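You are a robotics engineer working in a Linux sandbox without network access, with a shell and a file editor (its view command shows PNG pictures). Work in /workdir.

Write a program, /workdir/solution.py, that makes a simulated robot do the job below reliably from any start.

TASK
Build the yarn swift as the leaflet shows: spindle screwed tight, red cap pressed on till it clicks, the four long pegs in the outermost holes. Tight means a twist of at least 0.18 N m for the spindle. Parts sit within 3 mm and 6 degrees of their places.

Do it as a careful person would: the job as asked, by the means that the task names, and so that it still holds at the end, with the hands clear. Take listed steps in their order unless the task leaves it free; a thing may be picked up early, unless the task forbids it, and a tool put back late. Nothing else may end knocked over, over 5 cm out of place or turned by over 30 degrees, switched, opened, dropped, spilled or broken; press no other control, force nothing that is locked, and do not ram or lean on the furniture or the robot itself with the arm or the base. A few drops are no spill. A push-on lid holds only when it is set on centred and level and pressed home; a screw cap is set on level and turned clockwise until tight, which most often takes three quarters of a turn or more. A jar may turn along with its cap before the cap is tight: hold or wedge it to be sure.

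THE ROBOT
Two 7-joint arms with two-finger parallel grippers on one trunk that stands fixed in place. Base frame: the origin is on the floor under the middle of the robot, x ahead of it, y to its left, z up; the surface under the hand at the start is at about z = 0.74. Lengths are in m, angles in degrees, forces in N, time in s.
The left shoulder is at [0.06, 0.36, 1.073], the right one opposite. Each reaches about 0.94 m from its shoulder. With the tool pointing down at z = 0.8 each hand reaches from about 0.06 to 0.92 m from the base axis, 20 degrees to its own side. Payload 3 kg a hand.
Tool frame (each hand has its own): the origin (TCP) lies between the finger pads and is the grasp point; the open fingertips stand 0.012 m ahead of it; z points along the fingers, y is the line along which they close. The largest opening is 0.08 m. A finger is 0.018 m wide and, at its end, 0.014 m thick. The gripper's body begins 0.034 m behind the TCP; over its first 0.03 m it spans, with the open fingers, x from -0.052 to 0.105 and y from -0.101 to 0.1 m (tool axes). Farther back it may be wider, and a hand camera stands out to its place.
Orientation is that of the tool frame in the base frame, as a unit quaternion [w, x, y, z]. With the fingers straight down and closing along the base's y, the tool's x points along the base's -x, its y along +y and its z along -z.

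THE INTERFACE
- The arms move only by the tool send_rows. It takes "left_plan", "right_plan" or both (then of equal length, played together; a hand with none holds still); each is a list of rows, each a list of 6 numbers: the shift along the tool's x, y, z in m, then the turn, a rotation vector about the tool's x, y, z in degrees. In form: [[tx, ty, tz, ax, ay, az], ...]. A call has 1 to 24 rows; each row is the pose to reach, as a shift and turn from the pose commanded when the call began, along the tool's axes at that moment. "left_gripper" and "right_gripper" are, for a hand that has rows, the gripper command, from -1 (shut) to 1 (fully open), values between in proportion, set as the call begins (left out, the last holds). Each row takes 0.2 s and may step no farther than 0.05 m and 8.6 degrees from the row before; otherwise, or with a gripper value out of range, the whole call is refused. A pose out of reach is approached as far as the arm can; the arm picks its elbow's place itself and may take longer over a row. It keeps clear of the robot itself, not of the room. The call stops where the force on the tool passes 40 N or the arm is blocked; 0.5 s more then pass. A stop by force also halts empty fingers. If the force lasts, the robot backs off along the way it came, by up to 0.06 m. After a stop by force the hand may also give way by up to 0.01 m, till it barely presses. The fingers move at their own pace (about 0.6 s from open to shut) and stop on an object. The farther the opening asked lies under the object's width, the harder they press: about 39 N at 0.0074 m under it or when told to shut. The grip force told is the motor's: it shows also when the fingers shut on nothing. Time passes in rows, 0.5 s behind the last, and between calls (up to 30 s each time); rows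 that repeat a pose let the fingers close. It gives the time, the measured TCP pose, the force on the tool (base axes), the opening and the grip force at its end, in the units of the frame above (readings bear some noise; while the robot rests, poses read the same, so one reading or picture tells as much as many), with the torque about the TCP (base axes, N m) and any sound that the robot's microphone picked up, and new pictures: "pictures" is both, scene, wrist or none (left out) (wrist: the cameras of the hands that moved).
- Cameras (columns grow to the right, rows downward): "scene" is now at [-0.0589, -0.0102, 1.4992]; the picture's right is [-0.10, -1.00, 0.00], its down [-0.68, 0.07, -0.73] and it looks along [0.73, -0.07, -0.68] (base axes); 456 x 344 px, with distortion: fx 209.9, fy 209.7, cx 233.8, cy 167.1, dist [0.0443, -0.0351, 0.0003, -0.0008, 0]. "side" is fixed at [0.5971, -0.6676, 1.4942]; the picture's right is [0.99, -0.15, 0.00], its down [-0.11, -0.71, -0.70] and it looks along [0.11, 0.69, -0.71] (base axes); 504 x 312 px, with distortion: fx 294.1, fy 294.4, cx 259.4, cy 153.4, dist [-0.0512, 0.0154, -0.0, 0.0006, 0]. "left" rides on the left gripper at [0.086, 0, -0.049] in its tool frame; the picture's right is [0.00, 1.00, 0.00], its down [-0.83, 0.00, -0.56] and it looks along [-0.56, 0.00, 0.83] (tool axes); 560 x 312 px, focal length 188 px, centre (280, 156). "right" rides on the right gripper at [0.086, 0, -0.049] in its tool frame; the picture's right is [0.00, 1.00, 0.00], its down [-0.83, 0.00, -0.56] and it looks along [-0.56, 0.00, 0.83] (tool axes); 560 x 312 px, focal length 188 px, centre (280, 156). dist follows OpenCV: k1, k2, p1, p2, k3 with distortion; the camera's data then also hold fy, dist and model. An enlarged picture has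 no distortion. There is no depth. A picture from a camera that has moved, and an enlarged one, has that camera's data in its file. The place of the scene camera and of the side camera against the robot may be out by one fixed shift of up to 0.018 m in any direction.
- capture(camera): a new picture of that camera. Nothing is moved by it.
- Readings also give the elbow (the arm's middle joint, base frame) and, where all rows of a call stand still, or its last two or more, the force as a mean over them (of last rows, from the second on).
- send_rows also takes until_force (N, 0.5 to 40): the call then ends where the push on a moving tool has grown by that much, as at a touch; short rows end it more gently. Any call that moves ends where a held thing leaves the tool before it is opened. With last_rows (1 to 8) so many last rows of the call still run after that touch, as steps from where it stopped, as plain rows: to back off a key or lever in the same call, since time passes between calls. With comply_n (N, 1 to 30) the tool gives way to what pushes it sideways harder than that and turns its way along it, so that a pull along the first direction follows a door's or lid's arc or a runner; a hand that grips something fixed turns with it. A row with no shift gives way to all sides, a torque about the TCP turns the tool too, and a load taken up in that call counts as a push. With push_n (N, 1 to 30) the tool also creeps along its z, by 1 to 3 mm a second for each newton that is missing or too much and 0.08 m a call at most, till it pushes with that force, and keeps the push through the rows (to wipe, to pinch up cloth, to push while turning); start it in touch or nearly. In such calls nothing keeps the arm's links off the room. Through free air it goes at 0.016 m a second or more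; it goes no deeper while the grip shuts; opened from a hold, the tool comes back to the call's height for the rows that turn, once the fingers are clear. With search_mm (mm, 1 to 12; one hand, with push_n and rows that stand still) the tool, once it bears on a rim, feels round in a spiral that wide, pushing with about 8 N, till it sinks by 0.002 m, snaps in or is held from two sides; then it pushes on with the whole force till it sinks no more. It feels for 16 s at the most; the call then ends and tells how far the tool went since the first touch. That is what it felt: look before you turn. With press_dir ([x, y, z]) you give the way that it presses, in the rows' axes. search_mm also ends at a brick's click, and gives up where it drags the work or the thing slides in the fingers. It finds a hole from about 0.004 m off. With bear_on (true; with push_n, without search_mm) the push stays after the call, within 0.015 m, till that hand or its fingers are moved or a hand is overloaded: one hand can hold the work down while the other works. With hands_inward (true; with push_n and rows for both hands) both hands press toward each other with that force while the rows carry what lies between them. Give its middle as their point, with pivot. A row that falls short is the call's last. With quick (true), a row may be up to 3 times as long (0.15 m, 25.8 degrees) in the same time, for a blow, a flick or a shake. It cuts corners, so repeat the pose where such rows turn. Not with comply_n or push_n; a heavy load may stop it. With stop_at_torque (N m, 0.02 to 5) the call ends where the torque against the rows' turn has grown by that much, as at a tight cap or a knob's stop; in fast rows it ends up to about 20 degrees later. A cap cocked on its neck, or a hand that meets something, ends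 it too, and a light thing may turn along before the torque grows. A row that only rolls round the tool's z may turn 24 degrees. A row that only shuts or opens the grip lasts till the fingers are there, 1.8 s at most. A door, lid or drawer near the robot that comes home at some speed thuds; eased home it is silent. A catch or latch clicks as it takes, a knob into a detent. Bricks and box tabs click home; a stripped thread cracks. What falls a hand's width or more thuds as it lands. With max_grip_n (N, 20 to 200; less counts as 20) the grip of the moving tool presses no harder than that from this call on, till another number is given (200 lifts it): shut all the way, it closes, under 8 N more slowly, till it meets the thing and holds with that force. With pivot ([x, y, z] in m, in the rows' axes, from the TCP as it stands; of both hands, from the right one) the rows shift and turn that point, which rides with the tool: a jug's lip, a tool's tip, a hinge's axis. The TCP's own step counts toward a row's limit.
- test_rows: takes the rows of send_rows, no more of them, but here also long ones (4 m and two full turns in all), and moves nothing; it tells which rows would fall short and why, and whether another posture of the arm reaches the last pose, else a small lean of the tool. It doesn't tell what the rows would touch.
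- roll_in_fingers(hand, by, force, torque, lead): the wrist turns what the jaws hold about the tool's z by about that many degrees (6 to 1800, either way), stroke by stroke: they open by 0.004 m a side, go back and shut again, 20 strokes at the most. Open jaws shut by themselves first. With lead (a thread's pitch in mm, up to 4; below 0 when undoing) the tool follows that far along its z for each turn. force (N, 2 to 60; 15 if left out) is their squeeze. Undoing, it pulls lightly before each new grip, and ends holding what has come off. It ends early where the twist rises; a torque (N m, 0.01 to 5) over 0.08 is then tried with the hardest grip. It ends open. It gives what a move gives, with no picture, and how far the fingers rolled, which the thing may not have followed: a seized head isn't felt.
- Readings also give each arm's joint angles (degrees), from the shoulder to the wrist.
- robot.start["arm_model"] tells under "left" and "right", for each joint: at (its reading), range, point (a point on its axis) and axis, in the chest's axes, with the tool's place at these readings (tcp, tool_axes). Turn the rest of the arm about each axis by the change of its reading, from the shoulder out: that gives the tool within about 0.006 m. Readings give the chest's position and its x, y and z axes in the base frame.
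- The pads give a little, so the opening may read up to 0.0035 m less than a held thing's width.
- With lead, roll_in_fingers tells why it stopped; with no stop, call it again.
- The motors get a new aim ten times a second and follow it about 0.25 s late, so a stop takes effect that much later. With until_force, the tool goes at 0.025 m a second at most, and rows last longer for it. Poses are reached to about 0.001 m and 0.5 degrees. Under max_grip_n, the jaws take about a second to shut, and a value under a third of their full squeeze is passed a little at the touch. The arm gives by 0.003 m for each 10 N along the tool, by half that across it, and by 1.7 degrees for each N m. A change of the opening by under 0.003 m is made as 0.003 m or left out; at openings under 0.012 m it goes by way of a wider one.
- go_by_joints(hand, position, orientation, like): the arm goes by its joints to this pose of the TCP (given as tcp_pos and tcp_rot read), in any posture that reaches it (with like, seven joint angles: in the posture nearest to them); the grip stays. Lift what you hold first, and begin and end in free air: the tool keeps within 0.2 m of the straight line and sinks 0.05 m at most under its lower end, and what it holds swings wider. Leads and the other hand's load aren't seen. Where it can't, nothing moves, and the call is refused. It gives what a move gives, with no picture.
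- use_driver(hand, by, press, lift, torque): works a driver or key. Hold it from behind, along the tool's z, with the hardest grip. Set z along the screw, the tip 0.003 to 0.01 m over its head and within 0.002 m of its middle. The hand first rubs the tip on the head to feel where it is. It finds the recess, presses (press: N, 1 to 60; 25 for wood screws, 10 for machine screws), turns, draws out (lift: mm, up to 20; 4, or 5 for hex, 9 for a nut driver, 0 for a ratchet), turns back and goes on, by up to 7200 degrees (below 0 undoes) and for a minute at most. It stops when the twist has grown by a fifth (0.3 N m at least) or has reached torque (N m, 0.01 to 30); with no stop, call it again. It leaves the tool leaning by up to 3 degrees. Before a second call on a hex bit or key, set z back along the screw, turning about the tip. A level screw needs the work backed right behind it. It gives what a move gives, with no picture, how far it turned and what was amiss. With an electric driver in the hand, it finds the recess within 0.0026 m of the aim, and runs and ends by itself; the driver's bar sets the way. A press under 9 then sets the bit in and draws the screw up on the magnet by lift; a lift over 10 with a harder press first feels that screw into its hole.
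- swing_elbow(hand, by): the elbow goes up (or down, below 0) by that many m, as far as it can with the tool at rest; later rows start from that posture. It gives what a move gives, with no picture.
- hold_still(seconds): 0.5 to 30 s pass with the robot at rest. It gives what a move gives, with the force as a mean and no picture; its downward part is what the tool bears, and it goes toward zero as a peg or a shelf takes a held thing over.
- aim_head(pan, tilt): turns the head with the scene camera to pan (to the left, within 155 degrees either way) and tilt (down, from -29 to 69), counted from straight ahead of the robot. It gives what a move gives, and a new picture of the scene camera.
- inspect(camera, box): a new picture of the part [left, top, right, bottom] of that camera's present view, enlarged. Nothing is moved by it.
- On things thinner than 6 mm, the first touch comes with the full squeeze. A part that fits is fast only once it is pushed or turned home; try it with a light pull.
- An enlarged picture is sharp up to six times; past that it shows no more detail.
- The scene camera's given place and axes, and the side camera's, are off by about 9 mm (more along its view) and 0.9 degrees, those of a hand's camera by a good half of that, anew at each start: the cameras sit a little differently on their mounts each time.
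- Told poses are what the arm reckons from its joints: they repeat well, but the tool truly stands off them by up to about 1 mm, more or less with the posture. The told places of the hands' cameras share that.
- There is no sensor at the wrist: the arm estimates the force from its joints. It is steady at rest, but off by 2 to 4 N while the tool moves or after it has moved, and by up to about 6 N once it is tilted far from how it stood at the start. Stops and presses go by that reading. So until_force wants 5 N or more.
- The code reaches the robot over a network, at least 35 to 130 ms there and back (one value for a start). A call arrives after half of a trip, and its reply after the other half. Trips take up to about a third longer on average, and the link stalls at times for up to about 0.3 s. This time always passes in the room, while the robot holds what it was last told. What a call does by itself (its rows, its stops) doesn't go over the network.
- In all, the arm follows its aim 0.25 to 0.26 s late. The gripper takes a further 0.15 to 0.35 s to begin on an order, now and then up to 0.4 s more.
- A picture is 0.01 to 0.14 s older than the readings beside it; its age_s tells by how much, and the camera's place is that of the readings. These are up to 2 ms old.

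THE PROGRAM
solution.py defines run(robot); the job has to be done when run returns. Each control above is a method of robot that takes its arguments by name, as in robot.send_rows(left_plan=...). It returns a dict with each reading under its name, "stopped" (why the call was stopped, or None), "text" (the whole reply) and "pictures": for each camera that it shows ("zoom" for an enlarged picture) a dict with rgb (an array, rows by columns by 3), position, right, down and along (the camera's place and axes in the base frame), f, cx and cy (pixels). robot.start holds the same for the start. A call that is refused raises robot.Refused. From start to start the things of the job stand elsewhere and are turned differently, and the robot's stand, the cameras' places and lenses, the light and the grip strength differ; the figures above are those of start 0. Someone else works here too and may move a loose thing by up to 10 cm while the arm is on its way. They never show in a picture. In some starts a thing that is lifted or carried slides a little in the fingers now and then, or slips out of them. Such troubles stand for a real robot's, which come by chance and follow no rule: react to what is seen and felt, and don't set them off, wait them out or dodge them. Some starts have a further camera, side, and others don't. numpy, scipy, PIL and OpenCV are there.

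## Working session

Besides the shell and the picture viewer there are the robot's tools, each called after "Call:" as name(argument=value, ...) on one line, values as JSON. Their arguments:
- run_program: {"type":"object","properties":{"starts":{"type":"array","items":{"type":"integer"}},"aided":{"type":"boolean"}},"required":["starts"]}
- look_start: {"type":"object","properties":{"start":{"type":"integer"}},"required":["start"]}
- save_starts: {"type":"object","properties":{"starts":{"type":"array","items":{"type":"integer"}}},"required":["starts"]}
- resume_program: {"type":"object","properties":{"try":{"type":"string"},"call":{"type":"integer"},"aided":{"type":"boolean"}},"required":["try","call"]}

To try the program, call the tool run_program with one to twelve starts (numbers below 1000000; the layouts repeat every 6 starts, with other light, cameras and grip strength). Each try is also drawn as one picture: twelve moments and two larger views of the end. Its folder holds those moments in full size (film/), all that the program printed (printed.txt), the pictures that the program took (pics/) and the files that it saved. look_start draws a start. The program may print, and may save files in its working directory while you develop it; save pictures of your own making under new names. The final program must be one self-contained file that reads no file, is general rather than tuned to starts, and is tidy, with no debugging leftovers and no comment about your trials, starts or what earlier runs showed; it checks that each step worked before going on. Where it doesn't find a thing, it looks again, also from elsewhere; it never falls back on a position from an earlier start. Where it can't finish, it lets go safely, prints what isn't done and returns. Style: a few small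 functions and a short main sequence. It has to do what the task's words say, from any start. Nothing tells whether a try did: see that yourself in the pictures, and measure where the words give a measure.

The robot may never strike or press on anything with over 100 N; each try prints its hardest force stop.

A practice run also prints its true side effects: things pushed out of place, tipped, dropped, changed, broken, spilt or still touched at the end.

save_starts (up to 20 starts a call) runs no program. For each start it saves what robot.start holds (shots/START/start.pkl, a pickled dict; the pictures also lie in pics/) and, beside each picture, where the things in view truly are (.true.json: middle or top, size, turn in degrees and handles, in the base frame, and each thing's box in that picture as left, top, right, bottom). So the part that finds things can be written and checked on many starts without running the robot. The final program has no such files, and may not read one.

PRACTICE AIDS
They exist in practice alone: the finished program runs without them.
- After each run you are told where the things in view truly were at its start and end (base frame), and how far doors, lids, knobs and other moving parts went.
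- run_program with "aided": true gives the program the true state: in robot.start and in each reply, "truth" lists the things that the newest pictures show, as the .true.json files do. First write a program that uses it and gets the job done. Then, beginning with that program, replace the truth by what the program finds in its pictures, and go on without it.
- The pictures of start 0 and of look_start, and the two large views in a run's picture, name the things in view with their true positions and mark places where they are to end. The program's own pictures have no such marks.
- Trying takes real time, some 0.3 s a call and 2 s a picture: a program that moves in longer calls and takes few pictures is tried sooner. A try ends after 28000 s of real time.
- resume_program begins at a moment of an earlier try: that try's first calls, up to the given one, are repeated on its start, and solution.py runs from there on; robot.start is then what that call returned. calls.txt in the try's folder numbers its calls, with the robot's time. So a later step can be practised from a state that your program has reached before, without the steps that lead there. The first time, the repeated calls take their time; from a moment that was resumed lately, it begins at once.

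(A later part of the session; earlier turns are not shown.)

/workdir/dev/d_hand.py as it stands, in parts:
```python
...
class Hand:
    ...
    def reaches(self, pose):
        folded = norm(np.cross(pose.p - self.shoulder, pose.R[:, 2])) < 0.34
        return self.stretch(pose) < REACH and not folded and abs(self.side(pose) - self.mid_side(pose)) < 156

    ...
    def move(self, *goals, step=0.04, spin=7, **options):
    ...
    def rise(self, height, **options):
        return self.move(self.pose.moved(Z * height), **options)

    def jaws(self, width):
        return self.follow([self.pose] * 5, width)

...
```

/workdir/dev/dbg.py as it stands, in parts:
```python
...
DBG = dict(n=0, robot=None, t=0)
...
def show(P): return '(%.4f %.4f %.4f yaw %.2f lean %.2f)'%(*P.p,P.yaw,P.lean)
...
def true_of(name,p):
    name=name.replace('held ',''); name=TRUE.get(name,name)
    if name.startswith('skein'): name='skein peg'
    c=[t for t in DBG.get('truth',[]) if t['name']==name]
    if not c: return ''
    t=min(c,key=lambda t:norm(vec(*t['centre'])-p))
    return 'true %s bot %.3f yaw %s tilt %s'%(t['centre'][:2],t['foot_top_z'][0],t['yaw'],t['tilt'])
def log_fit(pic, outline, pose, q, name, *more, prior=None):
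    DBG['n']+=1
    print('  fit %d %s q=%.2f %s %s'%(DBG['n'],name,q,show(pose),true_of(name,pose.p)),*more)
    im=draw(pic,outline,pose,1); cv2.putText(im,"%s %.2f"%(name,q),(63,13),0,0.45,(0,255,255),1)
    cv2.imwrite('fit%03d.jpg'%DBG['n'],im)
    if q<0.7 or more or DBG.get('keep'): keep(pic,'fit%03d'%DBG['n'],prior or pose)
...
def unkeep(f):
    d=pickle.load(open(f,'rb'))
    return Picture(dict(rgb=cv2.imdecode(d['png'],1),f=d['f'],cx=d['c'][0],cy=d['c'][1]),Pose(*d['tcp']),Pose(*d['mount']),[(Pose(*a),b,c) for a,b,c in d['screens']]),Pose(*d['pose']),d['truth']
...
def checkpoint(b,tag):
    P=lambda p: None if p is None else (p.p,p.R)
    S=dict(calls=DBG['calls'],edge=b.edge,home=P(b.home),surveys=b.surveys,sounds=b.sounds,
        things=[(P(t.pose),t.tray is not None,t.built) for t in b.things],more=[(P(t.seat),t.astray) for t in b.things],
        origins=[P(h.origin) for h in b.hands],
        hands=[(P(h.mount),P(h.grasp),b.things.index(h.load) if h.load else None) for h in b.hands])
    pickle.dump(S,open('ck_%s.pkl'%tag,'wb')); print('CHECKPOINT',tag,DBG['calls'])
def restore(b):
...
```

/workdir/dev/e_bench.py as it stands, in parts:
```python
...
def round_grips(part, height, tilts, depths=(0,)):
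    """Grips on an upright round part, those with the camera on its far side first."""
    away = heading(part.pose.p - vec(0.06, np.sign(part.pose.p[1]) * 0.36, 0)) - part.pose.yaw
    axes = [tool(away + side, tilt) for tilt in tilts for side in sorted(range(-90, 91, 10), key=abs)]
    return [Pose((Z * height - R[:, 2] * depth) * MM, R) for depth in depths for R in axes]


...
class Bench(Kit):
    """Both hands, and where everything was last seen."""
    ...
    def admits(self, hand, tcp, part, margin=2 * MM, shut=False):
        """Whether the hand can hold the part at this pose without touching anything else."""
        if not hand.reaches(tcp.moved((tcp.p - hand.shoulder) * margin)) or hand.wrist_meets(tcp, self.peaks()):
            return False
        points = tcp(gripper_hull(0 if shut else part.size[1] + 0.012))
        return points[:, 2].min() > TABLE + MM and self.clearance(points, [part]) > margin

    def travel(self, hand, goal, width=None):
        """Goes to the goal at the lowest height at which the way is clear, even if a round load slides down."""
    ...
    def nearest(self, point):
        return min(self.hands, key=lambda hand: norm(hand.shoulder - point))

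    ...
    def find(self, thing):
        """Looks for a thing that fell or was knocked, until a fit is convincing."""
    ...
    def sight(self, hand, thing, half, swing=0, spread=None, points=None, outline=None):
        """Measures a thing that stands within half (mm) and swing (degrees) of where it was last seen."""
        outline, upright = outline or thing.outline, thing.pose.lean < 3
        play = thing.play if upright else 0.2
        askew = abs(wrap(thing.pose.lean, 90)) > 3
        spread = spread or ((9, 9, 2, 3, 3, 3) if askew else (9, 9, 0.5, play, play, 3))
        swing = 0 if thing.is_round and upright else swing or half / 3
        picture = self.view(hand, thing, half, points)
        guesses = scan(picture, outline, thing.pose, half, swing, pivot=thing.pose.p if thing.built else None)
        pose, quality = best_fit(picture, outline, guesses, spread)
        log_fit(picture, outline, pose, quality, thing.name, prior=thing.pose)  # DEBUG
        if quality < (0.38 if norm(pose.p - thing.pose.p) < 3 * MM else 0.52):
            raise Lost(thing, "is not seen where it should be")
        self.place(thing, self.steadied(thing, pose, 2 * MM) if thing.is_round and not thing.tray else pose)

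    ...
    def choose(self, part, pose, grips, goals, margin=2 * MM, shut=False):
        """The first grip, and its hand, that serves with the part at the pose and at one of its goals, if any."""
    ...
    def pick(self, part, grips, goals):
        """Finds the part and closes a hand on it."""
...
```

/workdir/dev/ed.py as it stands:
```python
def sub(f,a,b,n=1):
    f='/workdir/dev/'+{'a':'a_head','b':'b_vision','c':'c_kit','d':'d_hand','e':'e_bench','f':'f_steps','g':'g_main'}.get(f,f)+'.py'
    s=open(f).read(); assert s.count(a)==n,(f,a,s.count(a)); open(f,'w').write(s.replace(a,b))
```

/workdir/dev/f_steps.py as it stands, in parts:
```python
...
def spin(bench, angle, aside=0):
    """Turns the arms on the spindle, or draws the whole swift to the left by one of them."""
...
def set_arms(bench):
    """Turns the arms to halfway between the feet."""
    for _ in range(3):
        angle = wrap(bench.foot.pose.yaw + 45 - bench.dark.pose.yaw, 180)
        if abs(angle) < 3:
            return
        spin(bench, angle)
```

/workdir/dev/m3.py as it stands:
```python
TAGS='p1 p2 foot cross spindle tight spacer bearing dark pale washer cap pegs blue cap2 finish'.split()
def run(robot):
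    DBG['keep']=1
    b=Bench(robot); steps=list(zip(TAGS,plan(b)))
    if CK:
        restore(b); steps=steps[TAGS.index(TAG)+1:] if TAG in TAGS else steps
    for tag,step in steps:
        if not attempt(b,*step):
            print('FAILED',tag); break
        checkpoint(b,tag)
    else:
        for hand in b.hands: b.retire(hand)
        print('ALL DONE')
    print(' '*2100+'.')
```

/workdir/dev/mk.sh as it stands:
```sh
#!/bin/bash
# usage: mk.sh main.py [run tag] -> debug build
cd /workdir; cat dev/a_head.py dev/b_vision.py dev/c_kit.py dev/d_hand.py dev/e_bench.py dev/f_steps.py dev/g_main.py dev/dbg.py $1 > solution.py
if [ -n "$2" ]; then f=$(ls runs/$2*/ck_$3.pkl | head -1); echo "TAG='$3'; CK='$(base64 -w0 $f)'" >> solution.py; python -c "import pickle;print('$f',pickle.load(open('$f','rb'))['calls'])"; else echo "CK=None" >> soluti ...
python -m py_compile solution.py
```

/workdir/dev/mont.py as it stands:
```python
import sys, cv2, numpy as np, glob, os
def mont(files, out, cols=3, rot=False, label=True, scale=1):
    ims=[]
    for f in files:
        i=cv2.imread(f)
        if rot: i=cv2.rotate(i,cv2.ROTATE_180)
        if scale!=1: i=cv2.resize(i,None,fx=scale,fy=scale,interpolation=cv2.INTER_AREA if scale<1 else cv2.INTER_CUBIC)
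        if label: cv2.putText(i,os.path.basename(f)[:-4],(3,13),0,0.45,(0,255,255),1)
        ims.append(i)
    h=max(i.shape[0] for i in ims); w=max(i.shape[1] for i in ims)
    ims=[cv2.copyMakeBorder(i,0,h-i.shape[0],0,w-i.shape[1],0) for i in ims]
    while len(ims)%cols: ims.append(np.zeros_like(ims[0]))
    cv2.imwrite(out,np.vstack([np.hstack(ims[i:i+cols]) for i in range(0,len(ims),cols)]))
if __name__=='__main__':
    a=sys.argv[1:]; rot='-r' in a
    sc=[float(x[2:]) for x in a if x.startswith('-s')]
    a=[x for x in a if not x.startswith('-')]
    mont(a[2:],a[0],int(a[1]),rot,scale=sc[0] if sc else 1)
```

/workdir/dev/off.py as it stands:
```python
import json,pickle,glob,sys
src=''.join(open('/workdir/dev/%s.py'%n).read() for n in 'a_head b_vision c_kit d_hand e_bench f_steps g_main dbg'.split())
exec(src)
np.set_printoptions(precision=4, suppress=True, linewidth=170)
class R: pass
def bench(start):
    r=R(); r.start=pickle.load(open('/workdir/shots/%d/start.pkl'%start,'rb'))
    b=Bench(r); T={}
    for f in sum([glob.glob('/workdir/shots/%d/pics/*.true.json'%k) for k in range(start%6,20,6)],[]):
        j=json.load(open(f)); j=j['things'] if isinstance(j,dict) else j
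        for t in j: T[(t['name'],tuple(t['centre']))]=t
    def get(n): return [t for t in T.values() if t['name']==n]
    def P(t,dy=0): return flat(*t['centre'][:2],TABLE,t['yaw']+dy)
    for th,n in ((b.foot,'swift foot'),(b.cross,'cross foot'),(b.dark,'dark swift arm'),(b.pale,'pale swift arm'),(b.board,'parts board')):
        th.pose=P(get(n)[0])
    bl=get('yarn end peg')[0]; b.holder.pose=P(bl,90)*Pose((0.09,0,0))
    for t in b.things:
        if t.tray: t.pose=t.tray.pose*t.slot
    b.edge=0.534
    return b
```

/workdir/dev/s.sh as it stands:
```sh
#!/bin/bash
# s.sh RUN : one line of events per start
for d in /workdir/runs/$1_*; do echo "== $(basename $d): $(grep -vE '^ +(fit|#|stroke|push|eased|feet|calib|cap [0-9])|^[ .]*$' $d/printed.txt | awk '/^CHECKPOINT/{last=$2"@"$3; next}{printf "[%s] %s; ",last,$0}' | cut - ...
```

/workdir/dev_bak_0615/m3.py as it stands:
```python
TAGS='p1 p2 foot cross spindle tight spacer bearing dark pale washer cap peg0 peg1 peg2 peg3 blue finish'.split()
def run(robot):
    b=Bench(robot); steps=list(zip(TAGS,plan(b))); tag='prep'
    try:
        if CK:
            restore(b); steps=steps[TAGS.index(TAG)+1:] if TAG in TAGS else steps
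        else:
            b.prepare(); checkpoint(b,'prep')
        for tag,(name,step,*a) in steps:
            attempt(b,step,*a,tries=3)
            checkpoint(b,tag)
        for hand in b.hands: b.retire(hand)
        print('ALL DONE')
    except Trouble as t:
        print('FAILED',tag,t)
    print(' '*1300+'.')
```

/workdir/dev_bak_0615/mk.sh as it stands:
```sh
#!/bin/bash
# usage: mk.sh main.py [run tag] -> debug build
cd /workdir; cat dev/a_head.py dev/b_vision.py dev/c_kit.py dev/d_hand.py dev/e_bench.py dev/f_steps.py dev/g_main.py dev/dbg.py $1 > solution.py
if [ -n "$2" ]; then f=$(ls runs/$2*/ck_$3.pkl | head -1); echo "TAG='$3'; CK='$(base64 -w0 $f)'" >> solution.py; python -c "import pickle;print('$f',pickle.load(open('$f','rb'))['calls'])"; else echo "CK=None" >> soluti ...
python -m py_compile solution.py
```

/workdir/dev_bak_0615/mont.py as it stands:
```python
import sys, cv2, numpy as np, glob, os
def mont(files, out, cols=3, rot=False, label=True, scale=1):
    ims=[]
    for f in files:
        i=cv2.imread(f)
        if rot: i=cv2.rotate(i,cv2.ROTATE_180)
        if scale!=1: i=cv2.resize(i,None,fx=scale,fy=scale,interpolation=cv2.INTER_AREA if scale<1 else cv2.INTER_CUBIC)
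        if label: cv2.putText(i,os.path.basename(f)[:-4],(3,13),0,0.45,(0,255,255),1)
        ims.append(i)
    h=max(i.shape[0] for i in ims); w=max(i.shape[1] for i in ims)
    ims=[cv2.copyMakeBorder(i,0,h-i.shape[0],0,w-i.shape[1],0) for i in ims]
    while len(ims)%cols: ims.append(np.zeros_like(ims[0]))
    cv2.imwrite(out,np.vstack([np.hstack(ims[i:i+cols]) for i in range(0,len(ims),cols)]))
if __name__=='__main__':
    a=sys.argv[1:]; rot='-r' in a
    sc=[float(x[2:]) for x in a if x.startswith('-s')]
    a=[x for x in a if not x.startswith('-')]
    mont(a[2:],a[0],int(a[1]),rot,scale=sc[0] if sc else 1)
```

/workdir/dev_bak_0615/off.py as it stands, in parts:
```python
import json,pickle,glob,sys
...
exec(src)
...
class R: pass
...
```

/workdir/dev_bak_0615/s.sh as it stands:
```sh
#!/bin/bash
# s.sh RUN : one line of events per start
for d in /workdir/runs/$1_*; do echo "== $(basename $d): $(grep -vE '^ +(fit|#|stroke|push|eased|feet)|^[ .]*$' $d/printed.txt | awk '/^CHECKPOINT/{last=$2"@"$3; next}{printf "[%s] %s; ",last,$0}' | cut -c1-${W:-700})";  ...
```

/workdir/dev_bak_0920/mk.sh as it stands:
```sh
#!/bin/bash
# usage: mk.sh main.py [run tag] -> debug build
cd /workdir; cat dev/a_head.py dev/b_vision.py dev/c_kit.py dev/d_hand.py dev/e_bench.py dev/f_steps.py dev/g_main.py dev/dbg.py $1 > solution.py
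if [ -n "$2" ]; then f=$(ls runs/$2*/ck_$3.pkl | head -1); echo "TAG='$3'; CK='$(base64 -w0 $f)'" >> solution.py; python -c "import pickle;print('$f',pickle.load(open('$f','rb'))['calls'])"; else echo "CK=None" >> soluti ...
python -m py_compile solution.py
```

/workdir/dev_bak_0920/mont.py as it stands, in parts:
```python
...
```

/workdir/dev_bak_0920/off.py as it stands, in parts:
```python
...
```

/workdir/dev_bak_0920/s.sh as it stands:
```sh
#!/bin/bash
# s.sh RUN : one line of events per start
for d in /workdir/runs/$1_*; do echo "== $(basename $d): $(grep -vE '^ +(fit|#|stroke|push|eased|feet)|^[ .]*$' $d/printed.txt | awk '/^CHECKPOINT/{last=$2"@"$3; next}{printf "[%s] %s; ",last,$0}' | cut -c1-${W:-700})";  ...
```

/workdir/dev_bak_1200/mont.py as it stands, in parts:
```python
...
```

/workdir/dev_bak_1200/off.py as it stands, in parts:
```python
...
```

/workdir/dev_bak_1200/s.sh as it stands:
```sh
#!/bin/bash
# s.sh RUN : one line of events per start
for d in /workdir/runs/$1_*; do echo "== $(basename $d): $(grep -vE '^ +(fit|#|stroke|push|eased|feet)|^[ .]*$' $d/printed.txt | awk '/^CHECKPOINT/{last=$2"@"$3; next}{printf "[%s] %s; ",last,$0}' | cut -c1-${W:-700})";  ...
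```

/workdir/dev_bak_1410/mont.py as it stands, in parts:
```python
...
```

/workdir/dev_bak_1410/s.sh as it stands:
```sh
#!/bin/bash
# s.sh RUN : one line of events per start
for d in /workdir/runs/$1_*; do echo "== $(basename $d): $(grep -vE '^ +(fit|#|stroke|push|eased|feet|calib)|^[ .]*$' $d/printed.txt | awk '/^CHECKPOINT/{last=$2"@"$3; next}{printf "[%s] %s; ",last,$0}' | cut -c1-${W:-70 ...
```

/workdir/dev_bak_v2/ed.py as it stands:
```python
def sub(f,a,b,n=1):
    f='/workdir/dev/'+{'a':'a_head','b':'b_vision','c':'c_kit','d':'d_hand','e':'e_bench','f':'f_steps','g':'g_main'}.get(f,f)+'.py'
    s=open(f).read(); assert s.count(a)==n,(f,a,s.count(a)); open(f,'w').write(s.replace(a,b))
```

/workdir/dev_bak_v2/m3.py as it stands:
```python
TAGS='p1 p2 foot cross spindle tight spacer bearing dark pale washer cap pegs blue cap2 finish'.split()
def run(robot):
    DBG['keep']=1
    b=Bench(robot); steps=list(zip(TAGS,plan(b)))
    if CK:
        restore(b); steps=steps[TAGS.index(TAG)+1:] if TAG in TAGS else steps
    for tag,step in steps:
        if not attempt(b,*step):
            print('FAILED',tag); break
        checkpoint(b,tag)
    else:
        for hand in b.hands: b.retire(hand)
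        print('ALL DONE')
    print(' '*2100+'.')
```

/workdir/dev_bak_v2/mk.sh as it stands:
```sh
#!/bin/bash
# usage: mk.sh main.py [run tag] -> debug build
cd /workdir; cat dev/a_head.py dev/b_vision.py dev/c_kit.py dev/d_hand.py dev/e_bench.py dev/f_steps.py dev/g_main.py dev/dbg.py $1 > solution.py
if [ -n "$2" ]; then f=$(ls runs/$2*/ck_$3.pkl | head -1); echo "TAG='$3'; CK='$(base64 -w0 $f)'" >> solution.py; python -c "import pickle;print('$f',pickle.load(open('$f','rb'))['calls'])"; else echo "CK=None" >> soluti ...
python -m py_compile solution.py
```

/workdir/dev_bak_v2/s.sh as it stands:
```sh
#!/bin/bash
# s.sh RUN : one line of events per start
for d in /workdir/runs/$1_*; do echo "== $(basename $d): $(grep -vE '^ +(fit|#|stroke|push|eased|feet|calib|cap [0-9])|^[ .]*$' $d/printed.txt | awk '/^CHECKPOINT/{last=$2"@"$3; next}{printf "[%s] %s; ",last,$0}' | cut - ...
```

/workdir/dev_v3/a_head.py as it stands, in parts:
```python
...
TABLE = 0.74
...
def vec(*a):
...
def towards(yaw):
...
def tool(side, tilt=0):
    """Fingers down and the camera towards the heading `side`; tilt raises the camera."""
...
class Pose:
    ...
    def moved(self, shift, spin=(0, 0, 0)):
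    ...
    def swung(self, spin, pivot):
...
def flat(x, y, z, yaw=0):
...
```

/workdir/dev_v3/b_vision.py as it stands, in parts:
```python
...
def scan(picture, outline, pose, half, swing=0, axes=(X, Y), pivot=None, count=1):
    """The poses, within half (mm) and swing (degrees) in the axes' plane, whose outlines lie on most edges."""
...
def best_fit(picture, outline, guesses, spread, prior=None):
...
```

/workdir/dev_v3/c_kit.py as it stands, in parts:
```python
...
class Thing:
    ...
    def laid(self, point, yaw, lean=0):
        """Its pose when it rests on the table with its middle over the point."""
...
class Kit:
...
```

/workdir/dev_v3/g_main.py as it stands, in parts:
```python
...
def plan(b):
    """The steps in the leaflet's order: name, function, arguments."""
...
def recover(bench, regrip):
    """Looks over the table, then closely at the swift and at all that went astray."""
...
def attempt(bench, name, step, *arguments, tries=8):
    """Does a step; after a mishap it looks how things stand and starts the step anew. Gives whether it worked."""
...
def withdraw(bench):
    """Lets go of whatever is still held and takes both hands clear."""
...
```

```bash
cd /workdir && grep -v '^[ .]*$' runs/086_start64/printed.txt | cut -c1-170 | grep -v "parts board\|peg holder q"
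```

```text
   #952 t=1584 l p=[0.6399 0.1447 1.0123] F=[-0.2  1.  -1.3] T=[0.03, 0.23, 0.19] op=0.0798 {} ['left hand out of reach, approached as far as the arm can: row 8 (row 8: j
yarn end peg: the left hand was stopped on its way
CHECKPOINT trouble953 953
  fit 3 dark arm q=0.94 (0.6806 -0.0218 0.7909 yaw 139.81 lean 0.54) true [0.68, -0.021] bot 0.791 yaw 140.0 tilt 0 find
  fit 4 yarn end peg q=0.42 (0.5847 0.0431 0.7452 yaw -8.09 lean 91.11) true [0.544, 0.05] bot 0.739 yaw -97.0 tilt 90 find
  fit 5 yarn end peg q=0.75 (0.5175 0.0534 0.7448 yaw -9.05 lean 89.64) true [0.544, 0.05] bot 0.739 yaw -97.0 tilt 90 find
SPIN -22.5 0 right
  fit 6 dark arm q=0.89 (0.6801 -0.0215 0.7909 yaw 139.90 lean 0.55) true [0.68, -0.021] bot 0.791 yaw 140.0 tilt 0
  fit 7 dark arm q=0.95 (0.6797 -0.0212 0.7908 yaw 117.75 lean 0.08) true [0.68, -0.021] bot 0.791 yaw 117.0 tilt 0
  fit 8 yarn end peg q=0.71 (0.5167 0.0532 0.7467 yaw -8.70 lean 89.99) true [0.544, 0.05] bot 0.739 yaw -97.0 tilt 90
  fit 9 held yarn end peg q=0.80 (0.7392 0.1336 0.7617 yaw -85.47 lean 90.97) true [0.744, 0.161] bot 0.754 yaw -9.0 tilt 90
  fit 10 yarn end peg q=0.84 (0.7405 0.1336 0.7463 yaw 81.03 lean 89.99) true [0.745, 0.161] bot 0.739 yaw -9.0 tilt 90
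  fit 11 yarn end peg q=0.92 (0.7407 0.1336 0.7463 yaw 80.83 lean 89.99) true [0.745, 0.161] bot 0.739 yaw -9.0 tilt 90
  fit 12 held yarn end peg q=0.97 (0.7393 0.1332 0.7738 yaw -98.07 lean 90.65) true [0.744, 0.16] bot 0.766 yaw -10.0 tilt 90
  fit 13 held yarn end peg q=0.81 (0.7411 0.4049 0.7682 yaw -41.55 lean 4.19) true [0.743, 0.404] bot 0.767 yaw -53.0 tilt 6
SPIN 62.2 0 right
  fit 14 dark arm q=0.63 (0.6807 -0.0217 0.7908 yaw 117.64 lean 0.04) true [0.68, -0.021] bot 0.791 yaw 117.0 tilt 0
  fit 15 dark arm q=0.95 (0.6808 -0.0213 0.7910 yaw -179.94 lean 0.05) true [0.68, -0.022] bot 0.791 yaw 180.0 tilt 0
  fit 16 skein peg 3 q=0.81 (0.6771 -0.2322 0.7936 yaw 2.59 lean 1.00) true [0.677, -0.232] bot 0.793 yaw -180.0 tilt 1
  fit 17 held yarn end peg q=0.82 (0.6819 0.0272 0.8375 yaw -89.83 lean 0.21) true [0.682, 0.027] bot 0.837 yaw -101.0 tilt 1
  fit 18 held yarn end peg q=0.83 (0.6823 0.0261 0.8164 yaw -89.73 lean 0.35) true [0.682, 0.026] bot 0.816 yaw -101.0 tilt 1
  fit 19 hole in the pale arm q=0.93 (0.6811 0.0532 0.7914 yaw -90.97 lean 0.04) 
   push 20:0 17:-1 14:-1 12:1 10:2 8:4 6:4 3:4 1:4 -0:3 -1:8 -1:12 -3:14 -6:13 -8:14
  fit 20 yarn end peg q=0.69 (0.6778 0.0503 0.7934 yaw -90.00 lean 0.83) true [0.678, 0.052] bot 0.793 yaw -101.0 tilt 3
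CHECKPOINT blue 1095
  fit 21 red cap q=0.95 (0.6800 -0.0217 0.8134 yaw -0.00 lean 0.02) true [0.68, -0.021] bot 0.814 yaw -106.0 tilt 0
  fit 22 held red cap q=0.93 (0.6567 -0.0348 0.8522 yaw -0.10 lean 0.22) true [0.657, -0.034] bot 0.853 yaw -106.0 tilt 0
  fit 23 held red cap q=0.93 (0.6571 -0.0341 0.8308 yaw -0.11 lean 0.28) true [0.658, -0.033] bot 0.831 yaw -106.0 tilt 1
  fit 24 pale arm q=0.89 (0.6801 -0.0218 0.7908 yaw -88.45 lean 0.20) true [0.68, -0.022] bot 0.791 yaw -89.0 tilt 0
   #1113 t=1881 r p=[ 0.6804 -0.0217  0.8252] F=[-5.1 -3.7 12.2] T=[0.08, 0.05, 0.21] op=0.0244 {'push_n': 12.0} ['heard: snap']
   cap 0 -0.9 [-5.1 -3.7 12.2]
CHECKPOINT cap2 1117
SPIN -53.6 0 right
  fit 25 dark arm q=0.96 (0.6808 -0.0214 0.7911 yaw -178.34 lean 0.06) true [0.68, -0.022] bot 0.791 yaw -179.0 tilt 0
  fit 26 dark arm q=0.88 (0.6807 -0.0212 0.7908 yaw 128.10 lean 0.05) true [0.68, -0.021] bot 0.791 yaw 128.0 tilt 0
CHECKPOINT finish 1130
ALL DONE
```

```bash
cd /workdir && sed -i "s/    DBG\['keep'\]=1/    DBG['keep']=0/" dev/m3.py && dev/mk.sh dev/m3.py
```

```text
(no output)
```

Call:
run_program(starts=[65,60], aided=true)

```text
start 65: the program ran to its end; ended at 1513 s after 887 calls; force stops 0; side effects: none; picture: runs/087_start65/film.png
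truly, at the start (base frame, m): swift foot middle [0.769, -0.048, 0.75], turned -91.0 degrees; cross foot middle [0.85, 0.182, 0.75], turned 1.0 degrees; spacer ring middle [0.822, -0.296, 0.777], turned -60.0 degrees; bearing washer middle [0.855, -0.352, 0.774], turned -60.0 degrees; top washer middle [0.883, -0.399, 0.774], turned -60.0 degrees; dark swift arm middle [0.664, -0.003, 0.748], turned -89.0 degrees; pale swift arm middle [0.601, -0.059, 0.748], turned -88.0 degrees; skein peg middle [0.766, 0.336, 0.798], turned -102.0 degrees; skein peg middle [0.81, 0.326, 0.798], turned -102.0 degrees; skein peg middle [0.854, 0.317, 0.798], turned -102.0 degrees; skein peg middle [0.898, 0.307, 0.798], turned -102.0 degrees; yarn end peg middle [0.722, 0.345, 0.773], turned -102.0 degrees; spindle middle [0.769, -0.344, 0.786], turned -60.0 degrees; spindle cap middle [0.809, -0.413, 0.776], turned -60.0 degrees; parts board middle [0.819, -0.361, 0.758], turned -60.0 degrees; peg holder middle [0.81, 0.326, 0.75], turned -102.0 degrees
truly, at the end (base frame, m): swift foot middle [0.683, -0.019, 0.75], turned -93.0 degrees; cross foot middle [0.683, -0.019, 0.75], turned -3.0 degrees; spacer ring middle [0.682, -0.019, 0.781], turned -52.0 degrees; bearing washer middle [0.682, -0.019, 0.788], turned 38.0 degrees; top washer middle [0.683, -0.019, 0.809], turned 123.0 degrees; dark swift arm middle [0.683, -0.019, 0.799], turned 132.0 degrees; pale swift arm middle [0.683, -0.019, 0.799], turned -138.0 degrees; skein peg middle [0.822, -0.176, 0.845], turned -150.0 degrees; skein peg middle [0.527, -0.161, 0.845], turned 121.0 degrees; skein peg middle [0.544, 0.137, 0.845], turned 33.0 degrees; skein peg middle [0.837, 0.122, 0.845], turned -56.0 degrees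; yarn end peg middle [0.737, 0.03, 0.82], turned -58.0 degrees; spindle middle [0.683, -0.019, 0.782], turned -63.0 degrees; spindle cap middle [0.683, -0.019, 0.825], turned -61.0 degrees; parts board middle [0.819, -0.361, 0.758], turned -60.0 degrees; peg holder middle [0.81, 0.326, 0.75], turned -102.0 degrees
937 yaw 80.00 lean 0.63) true [0.682, 0.055] bot 0.793 yaw -10.0 tilt 3
CHECKPOINT blue 872
CHECKPOINT cap2 872
SPIN -49.3 0 left
  fit 119 dark arm q=0.95 (0.6827 -0.0191 0.7906 yaw 0.95 lean 0.03) true [0.682, -0.019] bot 0.791 yaw -179.0 tilt 0
  fit 120 dark arm q=0.92 (0.6824 -0.0195 0.7907 yaw -48.42 lean 0.05) true [0.683, -0.019] bot 0.791 yaw 132.0 tilt 0
CHECKPOINT finish 884
ALL DONE
                                                                                                                                                                                                                                                                                                                                                                                                                                                                                                                                                                                                                                                                                                                                                                                                                                                                                                                                                                                                                                                                                                                                                                                                                                                                                                                                                                                                                                                                                                                                                                                                                                                                                                                                                     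                                                                                                                                                                                                                                                                                                                                                                                                                               .

start 60: the program ran to its end; ended at 1351 s after 819 calls; force stops 0; side effects: none; picture: runs/087_start60/film.png
truly, at the start (base frame, m): swift foot middle [0.806, -0.067, 0.75], turned -117.0 degrees; cross foot middle [0.804, 0.177, 0.75], turned 2.0 degrees; spacer ring middle [0.867, -0.288, 0.777], turned -92.0 degrees; bearing washer middle [0.865, -0.353, 0.774], turned -92.0 degrees; top washer middle [0.864, -0.408, 0.774], turned -92.0 degrees; dark swift arm middle [0.678, -0.097, 0.748], turned -90.0 degrees; pale swift arm middle [0.594, -0.103, 0.748], turned -88.0 degrees; skein peg middle [0.757, 0.283, 0.798], turned -87.0 degrees; skein peg middle [0.802, 0.285, 0.798], turned -87.0 degrees; skein peg middle [0.847, 0.287, 0.798], turned -87.0 degrees; skein peg middle [0.892, 0.289, 0.798], turned -87.0 degrees; yarn end peg middle [0.712, 0.281, 0.773], turned -87.0 degrees; spindle middle [0.796, -0.301, 0.786], turned -92.0 degrees; spindle cap middle [0.794, -0.381, 0.776], turned -92.0 degrees; parts board middle [0.83, -0.342, 0.758], turned -92.0 degrees
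truly, at the end (base frame, m): swift foot middle [0.687, -0.021, 0.75], turned -105.0 degrees; cross foot middle [0.687, -0.021, 0.75], turned -15.0 degrees; spacer ring middle [0.687, -0.021, 0.781], turned -77.0 degrees; bearing washer middle [0.687, -0.021, 0.788], turned -7.0 degrees; top washer middle [0.687, -0.02, 0.809], turned 91.0 degrees; dark swift arm middle [0.687, -0.02, 0.799], turned 120.0 degrees; pale swift arm middle [0.687, -0.02, 0.799], turned -149.0 degrees; skein peg middle [0.792, -0.203, 0.845], turned -142.0 degrees; skein peg middle [0.506, -0.128, 0.845], turned 129.0 degrees; skein peg middle [0.583, 0.161, 0.845], turned 43.0 degrees; skein peg middle [0.868, 0.087, 0.845], turned -45.0 degrees; yarn end peg middle [0.752, 0.018, 0.82], turned -71.0 degrees; spindle middle [0.687, -0.021, 0.782], turned -111.0 degrees; spindle cap middle [0.687, -0.021, 0.825], turned -90.0 degrees; parts board middle [0.83, -0.342, 0.758], turned -92.0 degrees; peg holder middle [0.802, 0.286, 0.75], turned -87.0 degrees
916 yaw 79.99 lean 2.01) true [0.686, 0.053] bot 0.793 yaw -11.0 tilt 1
CHECKPOINT blue 807
CHECKPOINT cap2 807
SPIN -61.0 0 right
  fit 104 dark arm q=0.96 (0.6873 -0.0207 0.7905 yaw 1.37 lean 0.10) true [0.687, -0.021] bot 0.791 yaw -179.0 tilt 0
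  fit 105 dark arm q=0.95 (0.6877 -0.0203 0.7904 yaw -59.84 lean 0.02) true [0.687, -0.02] bot 0.791 yaw 120.0 tilt 0
CHECKPOINT finish 818
ALL DONE
                                                                                                                                                                                                                                                                                                                                                                                                                                                                                                                                                                                                                                                                                                                                                                                                                                                                                                                                                                                                                                                                                                                                                                                                                                                                                                                                                                                                                                                                                                                                                                                                                                                                                                                                                                                                                                                                                                                                                                                                                                                                                                                                                                                    .
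```

```bash
cd /workdir && W=1300 dev/s.sh 087; grep -h CHECKPOINT runs/087_start65/printed.txt | tr '\n' ' '; grep -h "snap\|  cap " runs/087*/printed.txt | cut -c1-170
```

```text
== 087_start60: [cap@461] SPIN -29.7 0 right; [cap@461] SPIN 89.4 0 right; [cap@461] SPIN 89.5 0 right; [cap@461] SPIN 89.8 0 right; [cap2@807] SPIN -61.0 0 right; [finish@818] ALL DONE; 
== 087_start65: [] clear the pale arm away: the pale arm slipped out of the fingers; [trouble26@26] clear the pale arm away: the pale arm slipped out of the fingers; [cap@491] SPIN -41.0 0 right; [cap@491] SPIN 89.3 0 right; [cap@491] SPIN 89.7 0 right; [cap@491] SPIN 89.4 0 right; [pegs@793] yarn end peg: the skein peg 2 is not seen where it should be; [cap2@872] SPIN -49.3 0 left; [finish@884] ALL DONE; 
CHECKPOINT trouble26 26 CHECKPOINT trouble45 45 CHECKPOINT p1 75 CHECKPOINT p2 88 CHECKPOINT foot 103 CHECKPOINT cross 134 CHECKPOINT spindle 167 CHECKPOINT tight 268 CHECKPOINT spacer 314 CHECKPOINT bearing 357 CHECKPOINT dark 396 CHECKPOINT pale 437 CHECKPOINT washer 472 CHECKPOINT cap 491 CHECKPOINT pegs 793 CHECKPOINT trouble796 796 CHECKPOINT blue 872 CHECKPOINT cap2 872 CHECKPOINT finish 884    #456 t=810 r p=[ 0.6876 -0.0195  0.8272] F=[-3.4 -4.1 11.6] T=[-0.06, 0.13, 0.23] op=0.0241 {'push_n': 12.0} ['heard: snap']
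   cap 0 -0.6 [-3.4 -4.1 11.6]
   #488 t=913 r p=[ 0.6833 -0.0191  0.8272] F=[-5.2 -2.1 10.6] T=[-0.22, 0.11, 0.1] op=0.0243 {'push_n': 12.0} ['heard: snap']
   cap 0 -0.8 [-5.2 -2.1 10.6]
```

```bash
cd /workdir && grep -n -B7 -A10 "skein peg 2 is not seen" runs/087_start65/printed.txt | cut -c1-170; grep "skein peg" runs/087*/printed.txt | grep -v held | sed -E 's/.*start([0-9]+).*fit ([0-9]+) skein peg ([0-9]) q=([0-9.]+) \(([0-9.]+) ([-0-9.]+) ([0-9.]+).*/\1:\2 q=\4 y=\6 z=\7/' | tr '\n' ';'
```

```text
149-  fit 104 held skein peg 4 q=0.80 (0.6865 0.1649 0.8369 yaw 80.12 lean 0.66) true [0.687, 0.165] bot 0.838 yaw -7.0 tilt 1
150-  fit 105 held skein peg 4 q=0.76 (0.6859 0.1645 0.8183 yaw 79.96 lean 0.26) true [0.686, 0.164] bot 0.819 yaw -7.0 tilt 0
151-  fit 106 hole in the pale arm q=0.98 (0.6849 0.1916 0.7914 yaw 89.07 lean 0.10) 
152-   push 19:0 16:0 14:1 11:2 10:3 8:5 6:7 3:6 1:6 -2:6 -3:8 -4:11 -4:15 -5:21
153-  fit 107 skein peg 4 q=0.60 (0.6831 0.1898 0.7932 yaw 80.00 lean 0.26) true [0.684, 0.19] bot 0.793 yaw -9.0 tilt 1
154-CHECKPOINT pegs 793
155-  fit 108 skein peg 2 q=0.41 (0.6791 -0.2294 0.7934 yaw -99.05 lean 0.25) true [0.681, -0.229] bot 0.793 yaw 168.0 tilt 1
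156:yarn end peg: the skein peg 2 is not seen where it should be
157-CHECKPOINT trouble796 796
158-  fit 109 parts board q=0.96 (0.8206 -0.3622 0.7409 yaw -59.69 lean 0.29) true [0.819, -0.361] bot 0.740 yaw -60.0 tilt 0 ['0.96']
159-  fit 110 peg holder q=0.99 (0.8105 0.3269 0.7389 yaw -12.60 lean 0.65) true [0.811, 0.326] bot 0.740 yaw -102.0 tilt 0 ['0.99']
160-  fit 111 dark arm q=0.95 (0.6832 -0.0199 0.7912 yaw 0.23 lean 0.02) true [0.682, -0.019] bot 0.791 yaw -180.0 tilt 0 find
161-  fit 112 skein peg 2 q=0.69 (0.6792 -0.2286 0.7936 yaw -87.31 lean 0.32) true [0.681, -0.229] bot 0.793 yaw 168.0 tilt 1 find
162-  fit 113 skein peg 2 q=0.42 (0.6796 -0.2295 0.7937 yaw -87.31 lean 0.14) true [0.681, -0.229] bot 0.793 yaw 168.0 tilt 1
163-  fit 114 yarn end peg q=0.68 (0.7221 0.3458 0.7458 yaw -12.71 lean 0.41) true [0.723, 0.345] bot 0.746 yaw -102.0 tilt 0
164-  fit 115 held yarn end peg q=0.81 (0.6852 0.0291 0.8379 yaw 80.42 lean 1.44) true [0.685, 0.029] bot 0.838 yaw -9.0 tilt 0
165-  fit 116 held yarn end peg q=0.82 (0.6858 0.0278 0.8167 yaw 79.94 lean 0.72) true [0.686, 0.027] bot 0.817 yaw -10.0 tilt 1
166-  fit 117 hole in the pale arm q=0.93 (0.6829 0.0562 0.7907 yaw 89.59 lean 0.15) 
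60:68 q=0.79 y=0.2851 z=0.7460;60:72 q=0.94 y=0.1920 z=0.7937;60:76 q=0.70 y=0.2871 z=0.7461;60:80 q=0.84 y=0.1909 z=0.7923;60:83 q=0.87 y=-0.2308 z=0.7934;60:84 q=0.79 y=0.2890 z=0.7460;60:88 q=0.93 y=0.1912 z=0.7946;60:91 q=0.84 y=-0.2310 z=0.7924;60:92 q=0.78 y=0.2918 z=0.7461;60:97 q=0.77 y=0.1909 z=0.7938;60:98 q=0.72 y=-0.2326 z=0.7923;65:78 q=0.94 y=0.3363 z=0.7457;65:83 q=0.95 y=0.1910 z=0.7936;65:87 q=0.94 y=0.3271 z=0.7458;65:91 q=0.80 y=0.1893 z=0.7925;65:94 q=0.88 y=-0.2294 z=0.7935;65:95 q=0.80 y=0.3173 z=0.7460;65:99 q=0.67 y=0.1915 z=0.7941;65:102 q=0.76 y=-0.2279 z=0.7936;65:103 q=0.77 y=0.3075 z=0.7460;65:107 q=0.60 y=0.1898 z=0.7932;65:108 q=0.41 y=-0.2294 z=0.7934;runs/087_start65/printed.txt:yarn end peg: the skein peg 2 is not seen where it should be;65:112 q=0.69 y=-0.2286 z=0.7936;65:113 q=0.42 y=-0.2295 z=0.7937;
```

```bash
cd /workdir && D=runs/087_start65; python dev/mont.py pics/a.png 3 $D/fit102.jpg $D/fit107.jpg $D/fit108.jpg $D/fit113.jpg $D/fit099.jpg $D/fit094.jpg; ls $D/*.pkl | grep fit | tr '\n' ' '
```

```text
runs/087_start65/fit001.pkl runs/087_start65/fit002.pkl runs/087_start65/fit003.pkl runs/087_start65/fit004.pkl runs/087_start65/fit005.pkl runs/087_start65/fit006.pkl runs/087_start65/fit007.pkl runs/087_start65/fit009.pkl runs/087_start65/fit010.pkl runs/087_start65/fit011.pkl runs/087_start65/fit012.pkl runs/087_start65/fit013.pkl runs/087_start65/fit014.pkl runs/087_start65/fit016.pkl runs/087_start65/fit017.pkl runs/087_start65/fit018.pkl runs/087_start65/fit019.pkl runs/087_start65/fit020.pkl runs/087_start65/fit021.pkl runs/087_start65/fit022.pkl runs/087_start65/fit039.pkl runs/087_start65/fit041.pkl runs/087_start65/fit059.pkl runs/087_start65/fit064.pkl runs/087_start65/fit081.pkl runs/087_start65/fit099.pkl runs/087_start65/fit107.pkl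 runs/087_start65/fit108.pkl runs/087_start65/fit109.pkl runs/087_start65/fit110.pkl runs/087_start65/fit111.pkl runs/087_start65/fit112.pkl runs/087_start65/fit113.pkl runs/087_start65/fit114.pkl runs/087_start65/fit118.pkl 
```

View /workdir/pics/a.png

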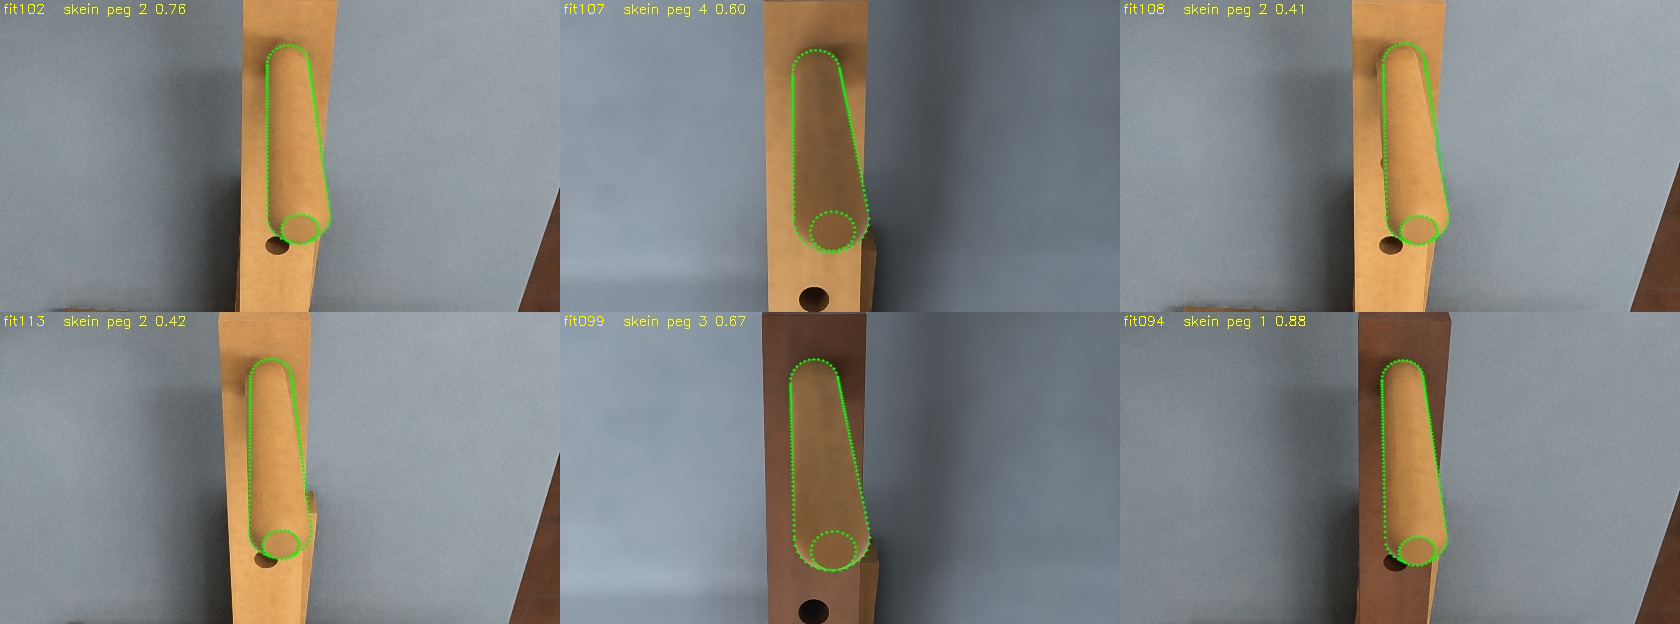

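```bash
cd /workdir && cat > dev/t_multi.py <<'EOF'
exec(open('/workdir/dev/off.py').read())
import time
k=Kit()
for n in (99,107,108,112,113,114,118):
    pic,prior,T=unkeep('runs/087_start65/fit%03d.pkl'%n); DBG['truth']=T
    th=k.blue if n in (114,118) else k.pegs[0]
    sp=(9,9,1,2,2,3)
    g=scan(pic,th.outline,prior,8,0)
    p,q=best_fit(pic,th.outline,g,sp); t=time.time()
    g=scan(pic,th.outline,prior,8,0,count=4)
    p2,q2=best_fit(pic,th.outline,g,sp)
    top=p(Z*th.size[2])
    g=[p.swung(towards(a)*1.5,top) for a in range(0,360,90)]
    p3,q3=best_fit(pic,th.outline,g,sp,p)
    print(n,'%.2f %s | %.2f %s | %.2f %s'%(q,show(p),q2,show(p2),q3,show(p3)),true_of(th.name,p.p),'%.1f'%(time.time()-t))
EOF
python dev/t_multi.py
```

```text
99 0.67 (0.6809 0.1915 0.7940 yaw 79.99 lean 1.34) | 0.67 (0.6809 0.1915 0.7940 yaw 79.99 lean 1.34) | 0.70 (0.6809 0.1915 0.7941 yaw 79.99 lean 1.32) true [0.682, 0.19] bot 0.793 yaw -8.0 tilt 2 0.2
107 0.60 (0.6831 0.1897 0.7932 yaw 80.00 lean 0.27) | 0.60 (0.6831 0.1897 0.7932 yaw 80.00 lean 0.27) | 0.73 (0.6828 0.1914 0.7930 yaw 79.99 lean 0.94) true [0.684, 0.19] bot 0.793 yaw -9.0 tilt 1 0.3
108 0.41 (0.6791 -0.2294 0.7934 yaw -99.05 lean 0.25) | 0.41 (0.6791 -0.2294 0.7934 yaw -99.05 lean 0.25) | 0.88 (0.6819 -0.2298 0.7939 yaw -99.05 lean 1.34) true [0.681, -0.229] bot 0.793 yaw 168.0 tilt 1 0.4
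112 0.85 (0.6824 -0.2293 0.7942 yaw -98.79 lean 1.65) | 0.85 (0.6824 -0.2293 0.7942 yaw -98.79 lean 1.65) | 0.85 (0.6824 -0.2293 0.7945 yaw -98.79 lean 1.69) true [0.681, -0.229] bot 0.793 yaw 168.0 tilt 1 0.3
113 0.42 (0.6796 -0.2295 0.7937 yaw -87.31 lean 0.14) | 0.42 (0.6796 -0.2295 0.7937 yaw -87.31 lean 0.14) | 0.85 (0.6818 -0.2297 0.7937 yaw -87.32 lean 1.34) true [0.681, -0.229] bot 0.793 yaw 168.0 tilt 1 0.3
114 0.68 (0.7219 0.3458 0.7453 yaw -12.59 lean 0.65) | 0.68 (0.7219 0.3458 0.7453 yaw -12.59 lean 0.65) | 0.68 (0.7218 0.3457 0.7451 yaw -12.59 lean 0.81) true [0.723, 0.345] bot 0.746 yaw -102.0 tilt 0 0.2
118 0.69 (0.6816 0.0537 0.7935 yaw 80.00 lean 0.50) | 0.69 (0.6816 0.0536 0.7935 yaw 80.00 lean 0.55) | 0.72 (0.6813 0.0567 0.7929 yaw 79.93 lean 3.76) true [0.682, 0.055] bot 0.793 yaw -10.0 tilt 3 0.2
```

```bash
cd /workdir && cat > /tmp/e5.py <<'EOF'
exec(open('/workdir/dev/ed.py').read())
sub('e','''        log_fit(picture, outline, pose, quality, thing.name, prior=thing.pose)  # DEBUG
''','''        if quality < 0.6 and play > 1:
            leaning = [pose.swung(towards(yaw) * 1.5, pose(Z * thing.size[2])) for yaw in range(0, 360, 90)]
            pose, quality = best_fit(picture, outline, [pose] + leaning, spread, pose)
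        log_fit(picture, outline, pose, quality, thing.name, prior=thing.pose)  # DEBUG
''')
EOF
python /tmp/e5.py; cat > dev/m16.py <<'EOF'
TAGS='p1 p2 foot cross spindle tight spacer bearing dark pale washer cap pegs blue cap2 finish'.split()
def lay(b,part,point,yaw):
    """test only: put an upright part down on its side"""
    hand=b.nearest(part.pose.p)
    g=[Pose(Z*part.size[2]*0.8-R[:,2]*0.004,R) for R in (tool(s,40) for s in range(0,360,10))]
    goal=part.laid(vec(*point,TABLE),yaw,90)
    hand,grip=b.choose(part,part.pose,g,[part.pose.moved(Z*0.03)])
    b.pick(part,[grip],())
    hand.rise(0.03,step=0.005)
    side=yaw+180
    tcp=Pose(goal(Z*part.size[2]*0.8)+Z*0.012,tool(side,-25))
    print('LAY',hand.name,hand.reaches(tcp),b.admits(hand,tcp,part))
    b.travel(hand,tcp.moved(Z*0.09)); hand.move(tcp.moved(Z*0.01),step=0.003,until_force=10)
    hand.load=None; hand.jaws(0.02); hand.rise(0.08)
    part.pose=goal; part.tray=None; part.astray=True
def drop(b,part,grips,point,z,side,tilt=0):
    hand=b.pick(part,grips,())
    hand.rise(0.03,step=0.005)
    tcp=Pose((*point,TABLE+z),tool(side,tilt)); print('DROP',hand.name,hand.reaches(tcp))
    b.travel(hand,tcp.moved(Z*0.06)); hand.move(tcp,step=0.003,until_force=10)
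    hand.load=None; hand.jaws(part.size[1]+0.012); hand.rise(0.08)
    part.pose=flat(*point,TABLE); part.tray=None; part.astray=True
    return hand
def finish(b,first,last=None):
    print('START TEST',DBG['calls'])
    for tag,step in list(zip(TAGS,plan(b)))[first:last]:
        if not attempt(b,*step,tries=6):
            print('FAILED',tag); break
        checkpoint(b,tag)
    else:
        withdraw(b); print('ALL DONE')
    print(' '*2100+'.')
EOF
cat dev/m16.py > /tmp/mA.py; cat >> /tmp/mA.py <<'EOF'
def run(robot):
    b=Bench(robot); restore(b); hub=b.foot.pose.p.copy()
    set_arms(b); spin(b,0,-0.10)
    part=b.blue
    hand=b.pick(part,round_grips(part,44,(0,)),()); hand.rise(0.03,step=0.005)
    # push it over on the table: tilt and let go
    p=hub+vec(0.045,0.085,0)
    tcp=Pose((*p[:2],TABLE+0.04),tool(170,35)); print('DROP',hand.name,hand.reaches(tcp),b.admits(hand,tcp,part))
    b.travel(hand,tcp.moved(Z*0.06)); hand.move(tcp,step=0.003,until_force=10)
    hand.load=None; hand.jaws(0.03); hand.rise(0.08)
    part.pose=flat(*p[:2],TABLE); part.tray=None; part.astray=True
    b.find(part)
    spin(b,0,0.09)
    part.astray=True; recover(b,False); checkpoint(b,'staged')
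    finish(b,13)
EOF
dev/mk.sh /tmp/mA.py 087_start60 pegs
```

```text
runs/087_start60/ck_pegs.pkl 745
```

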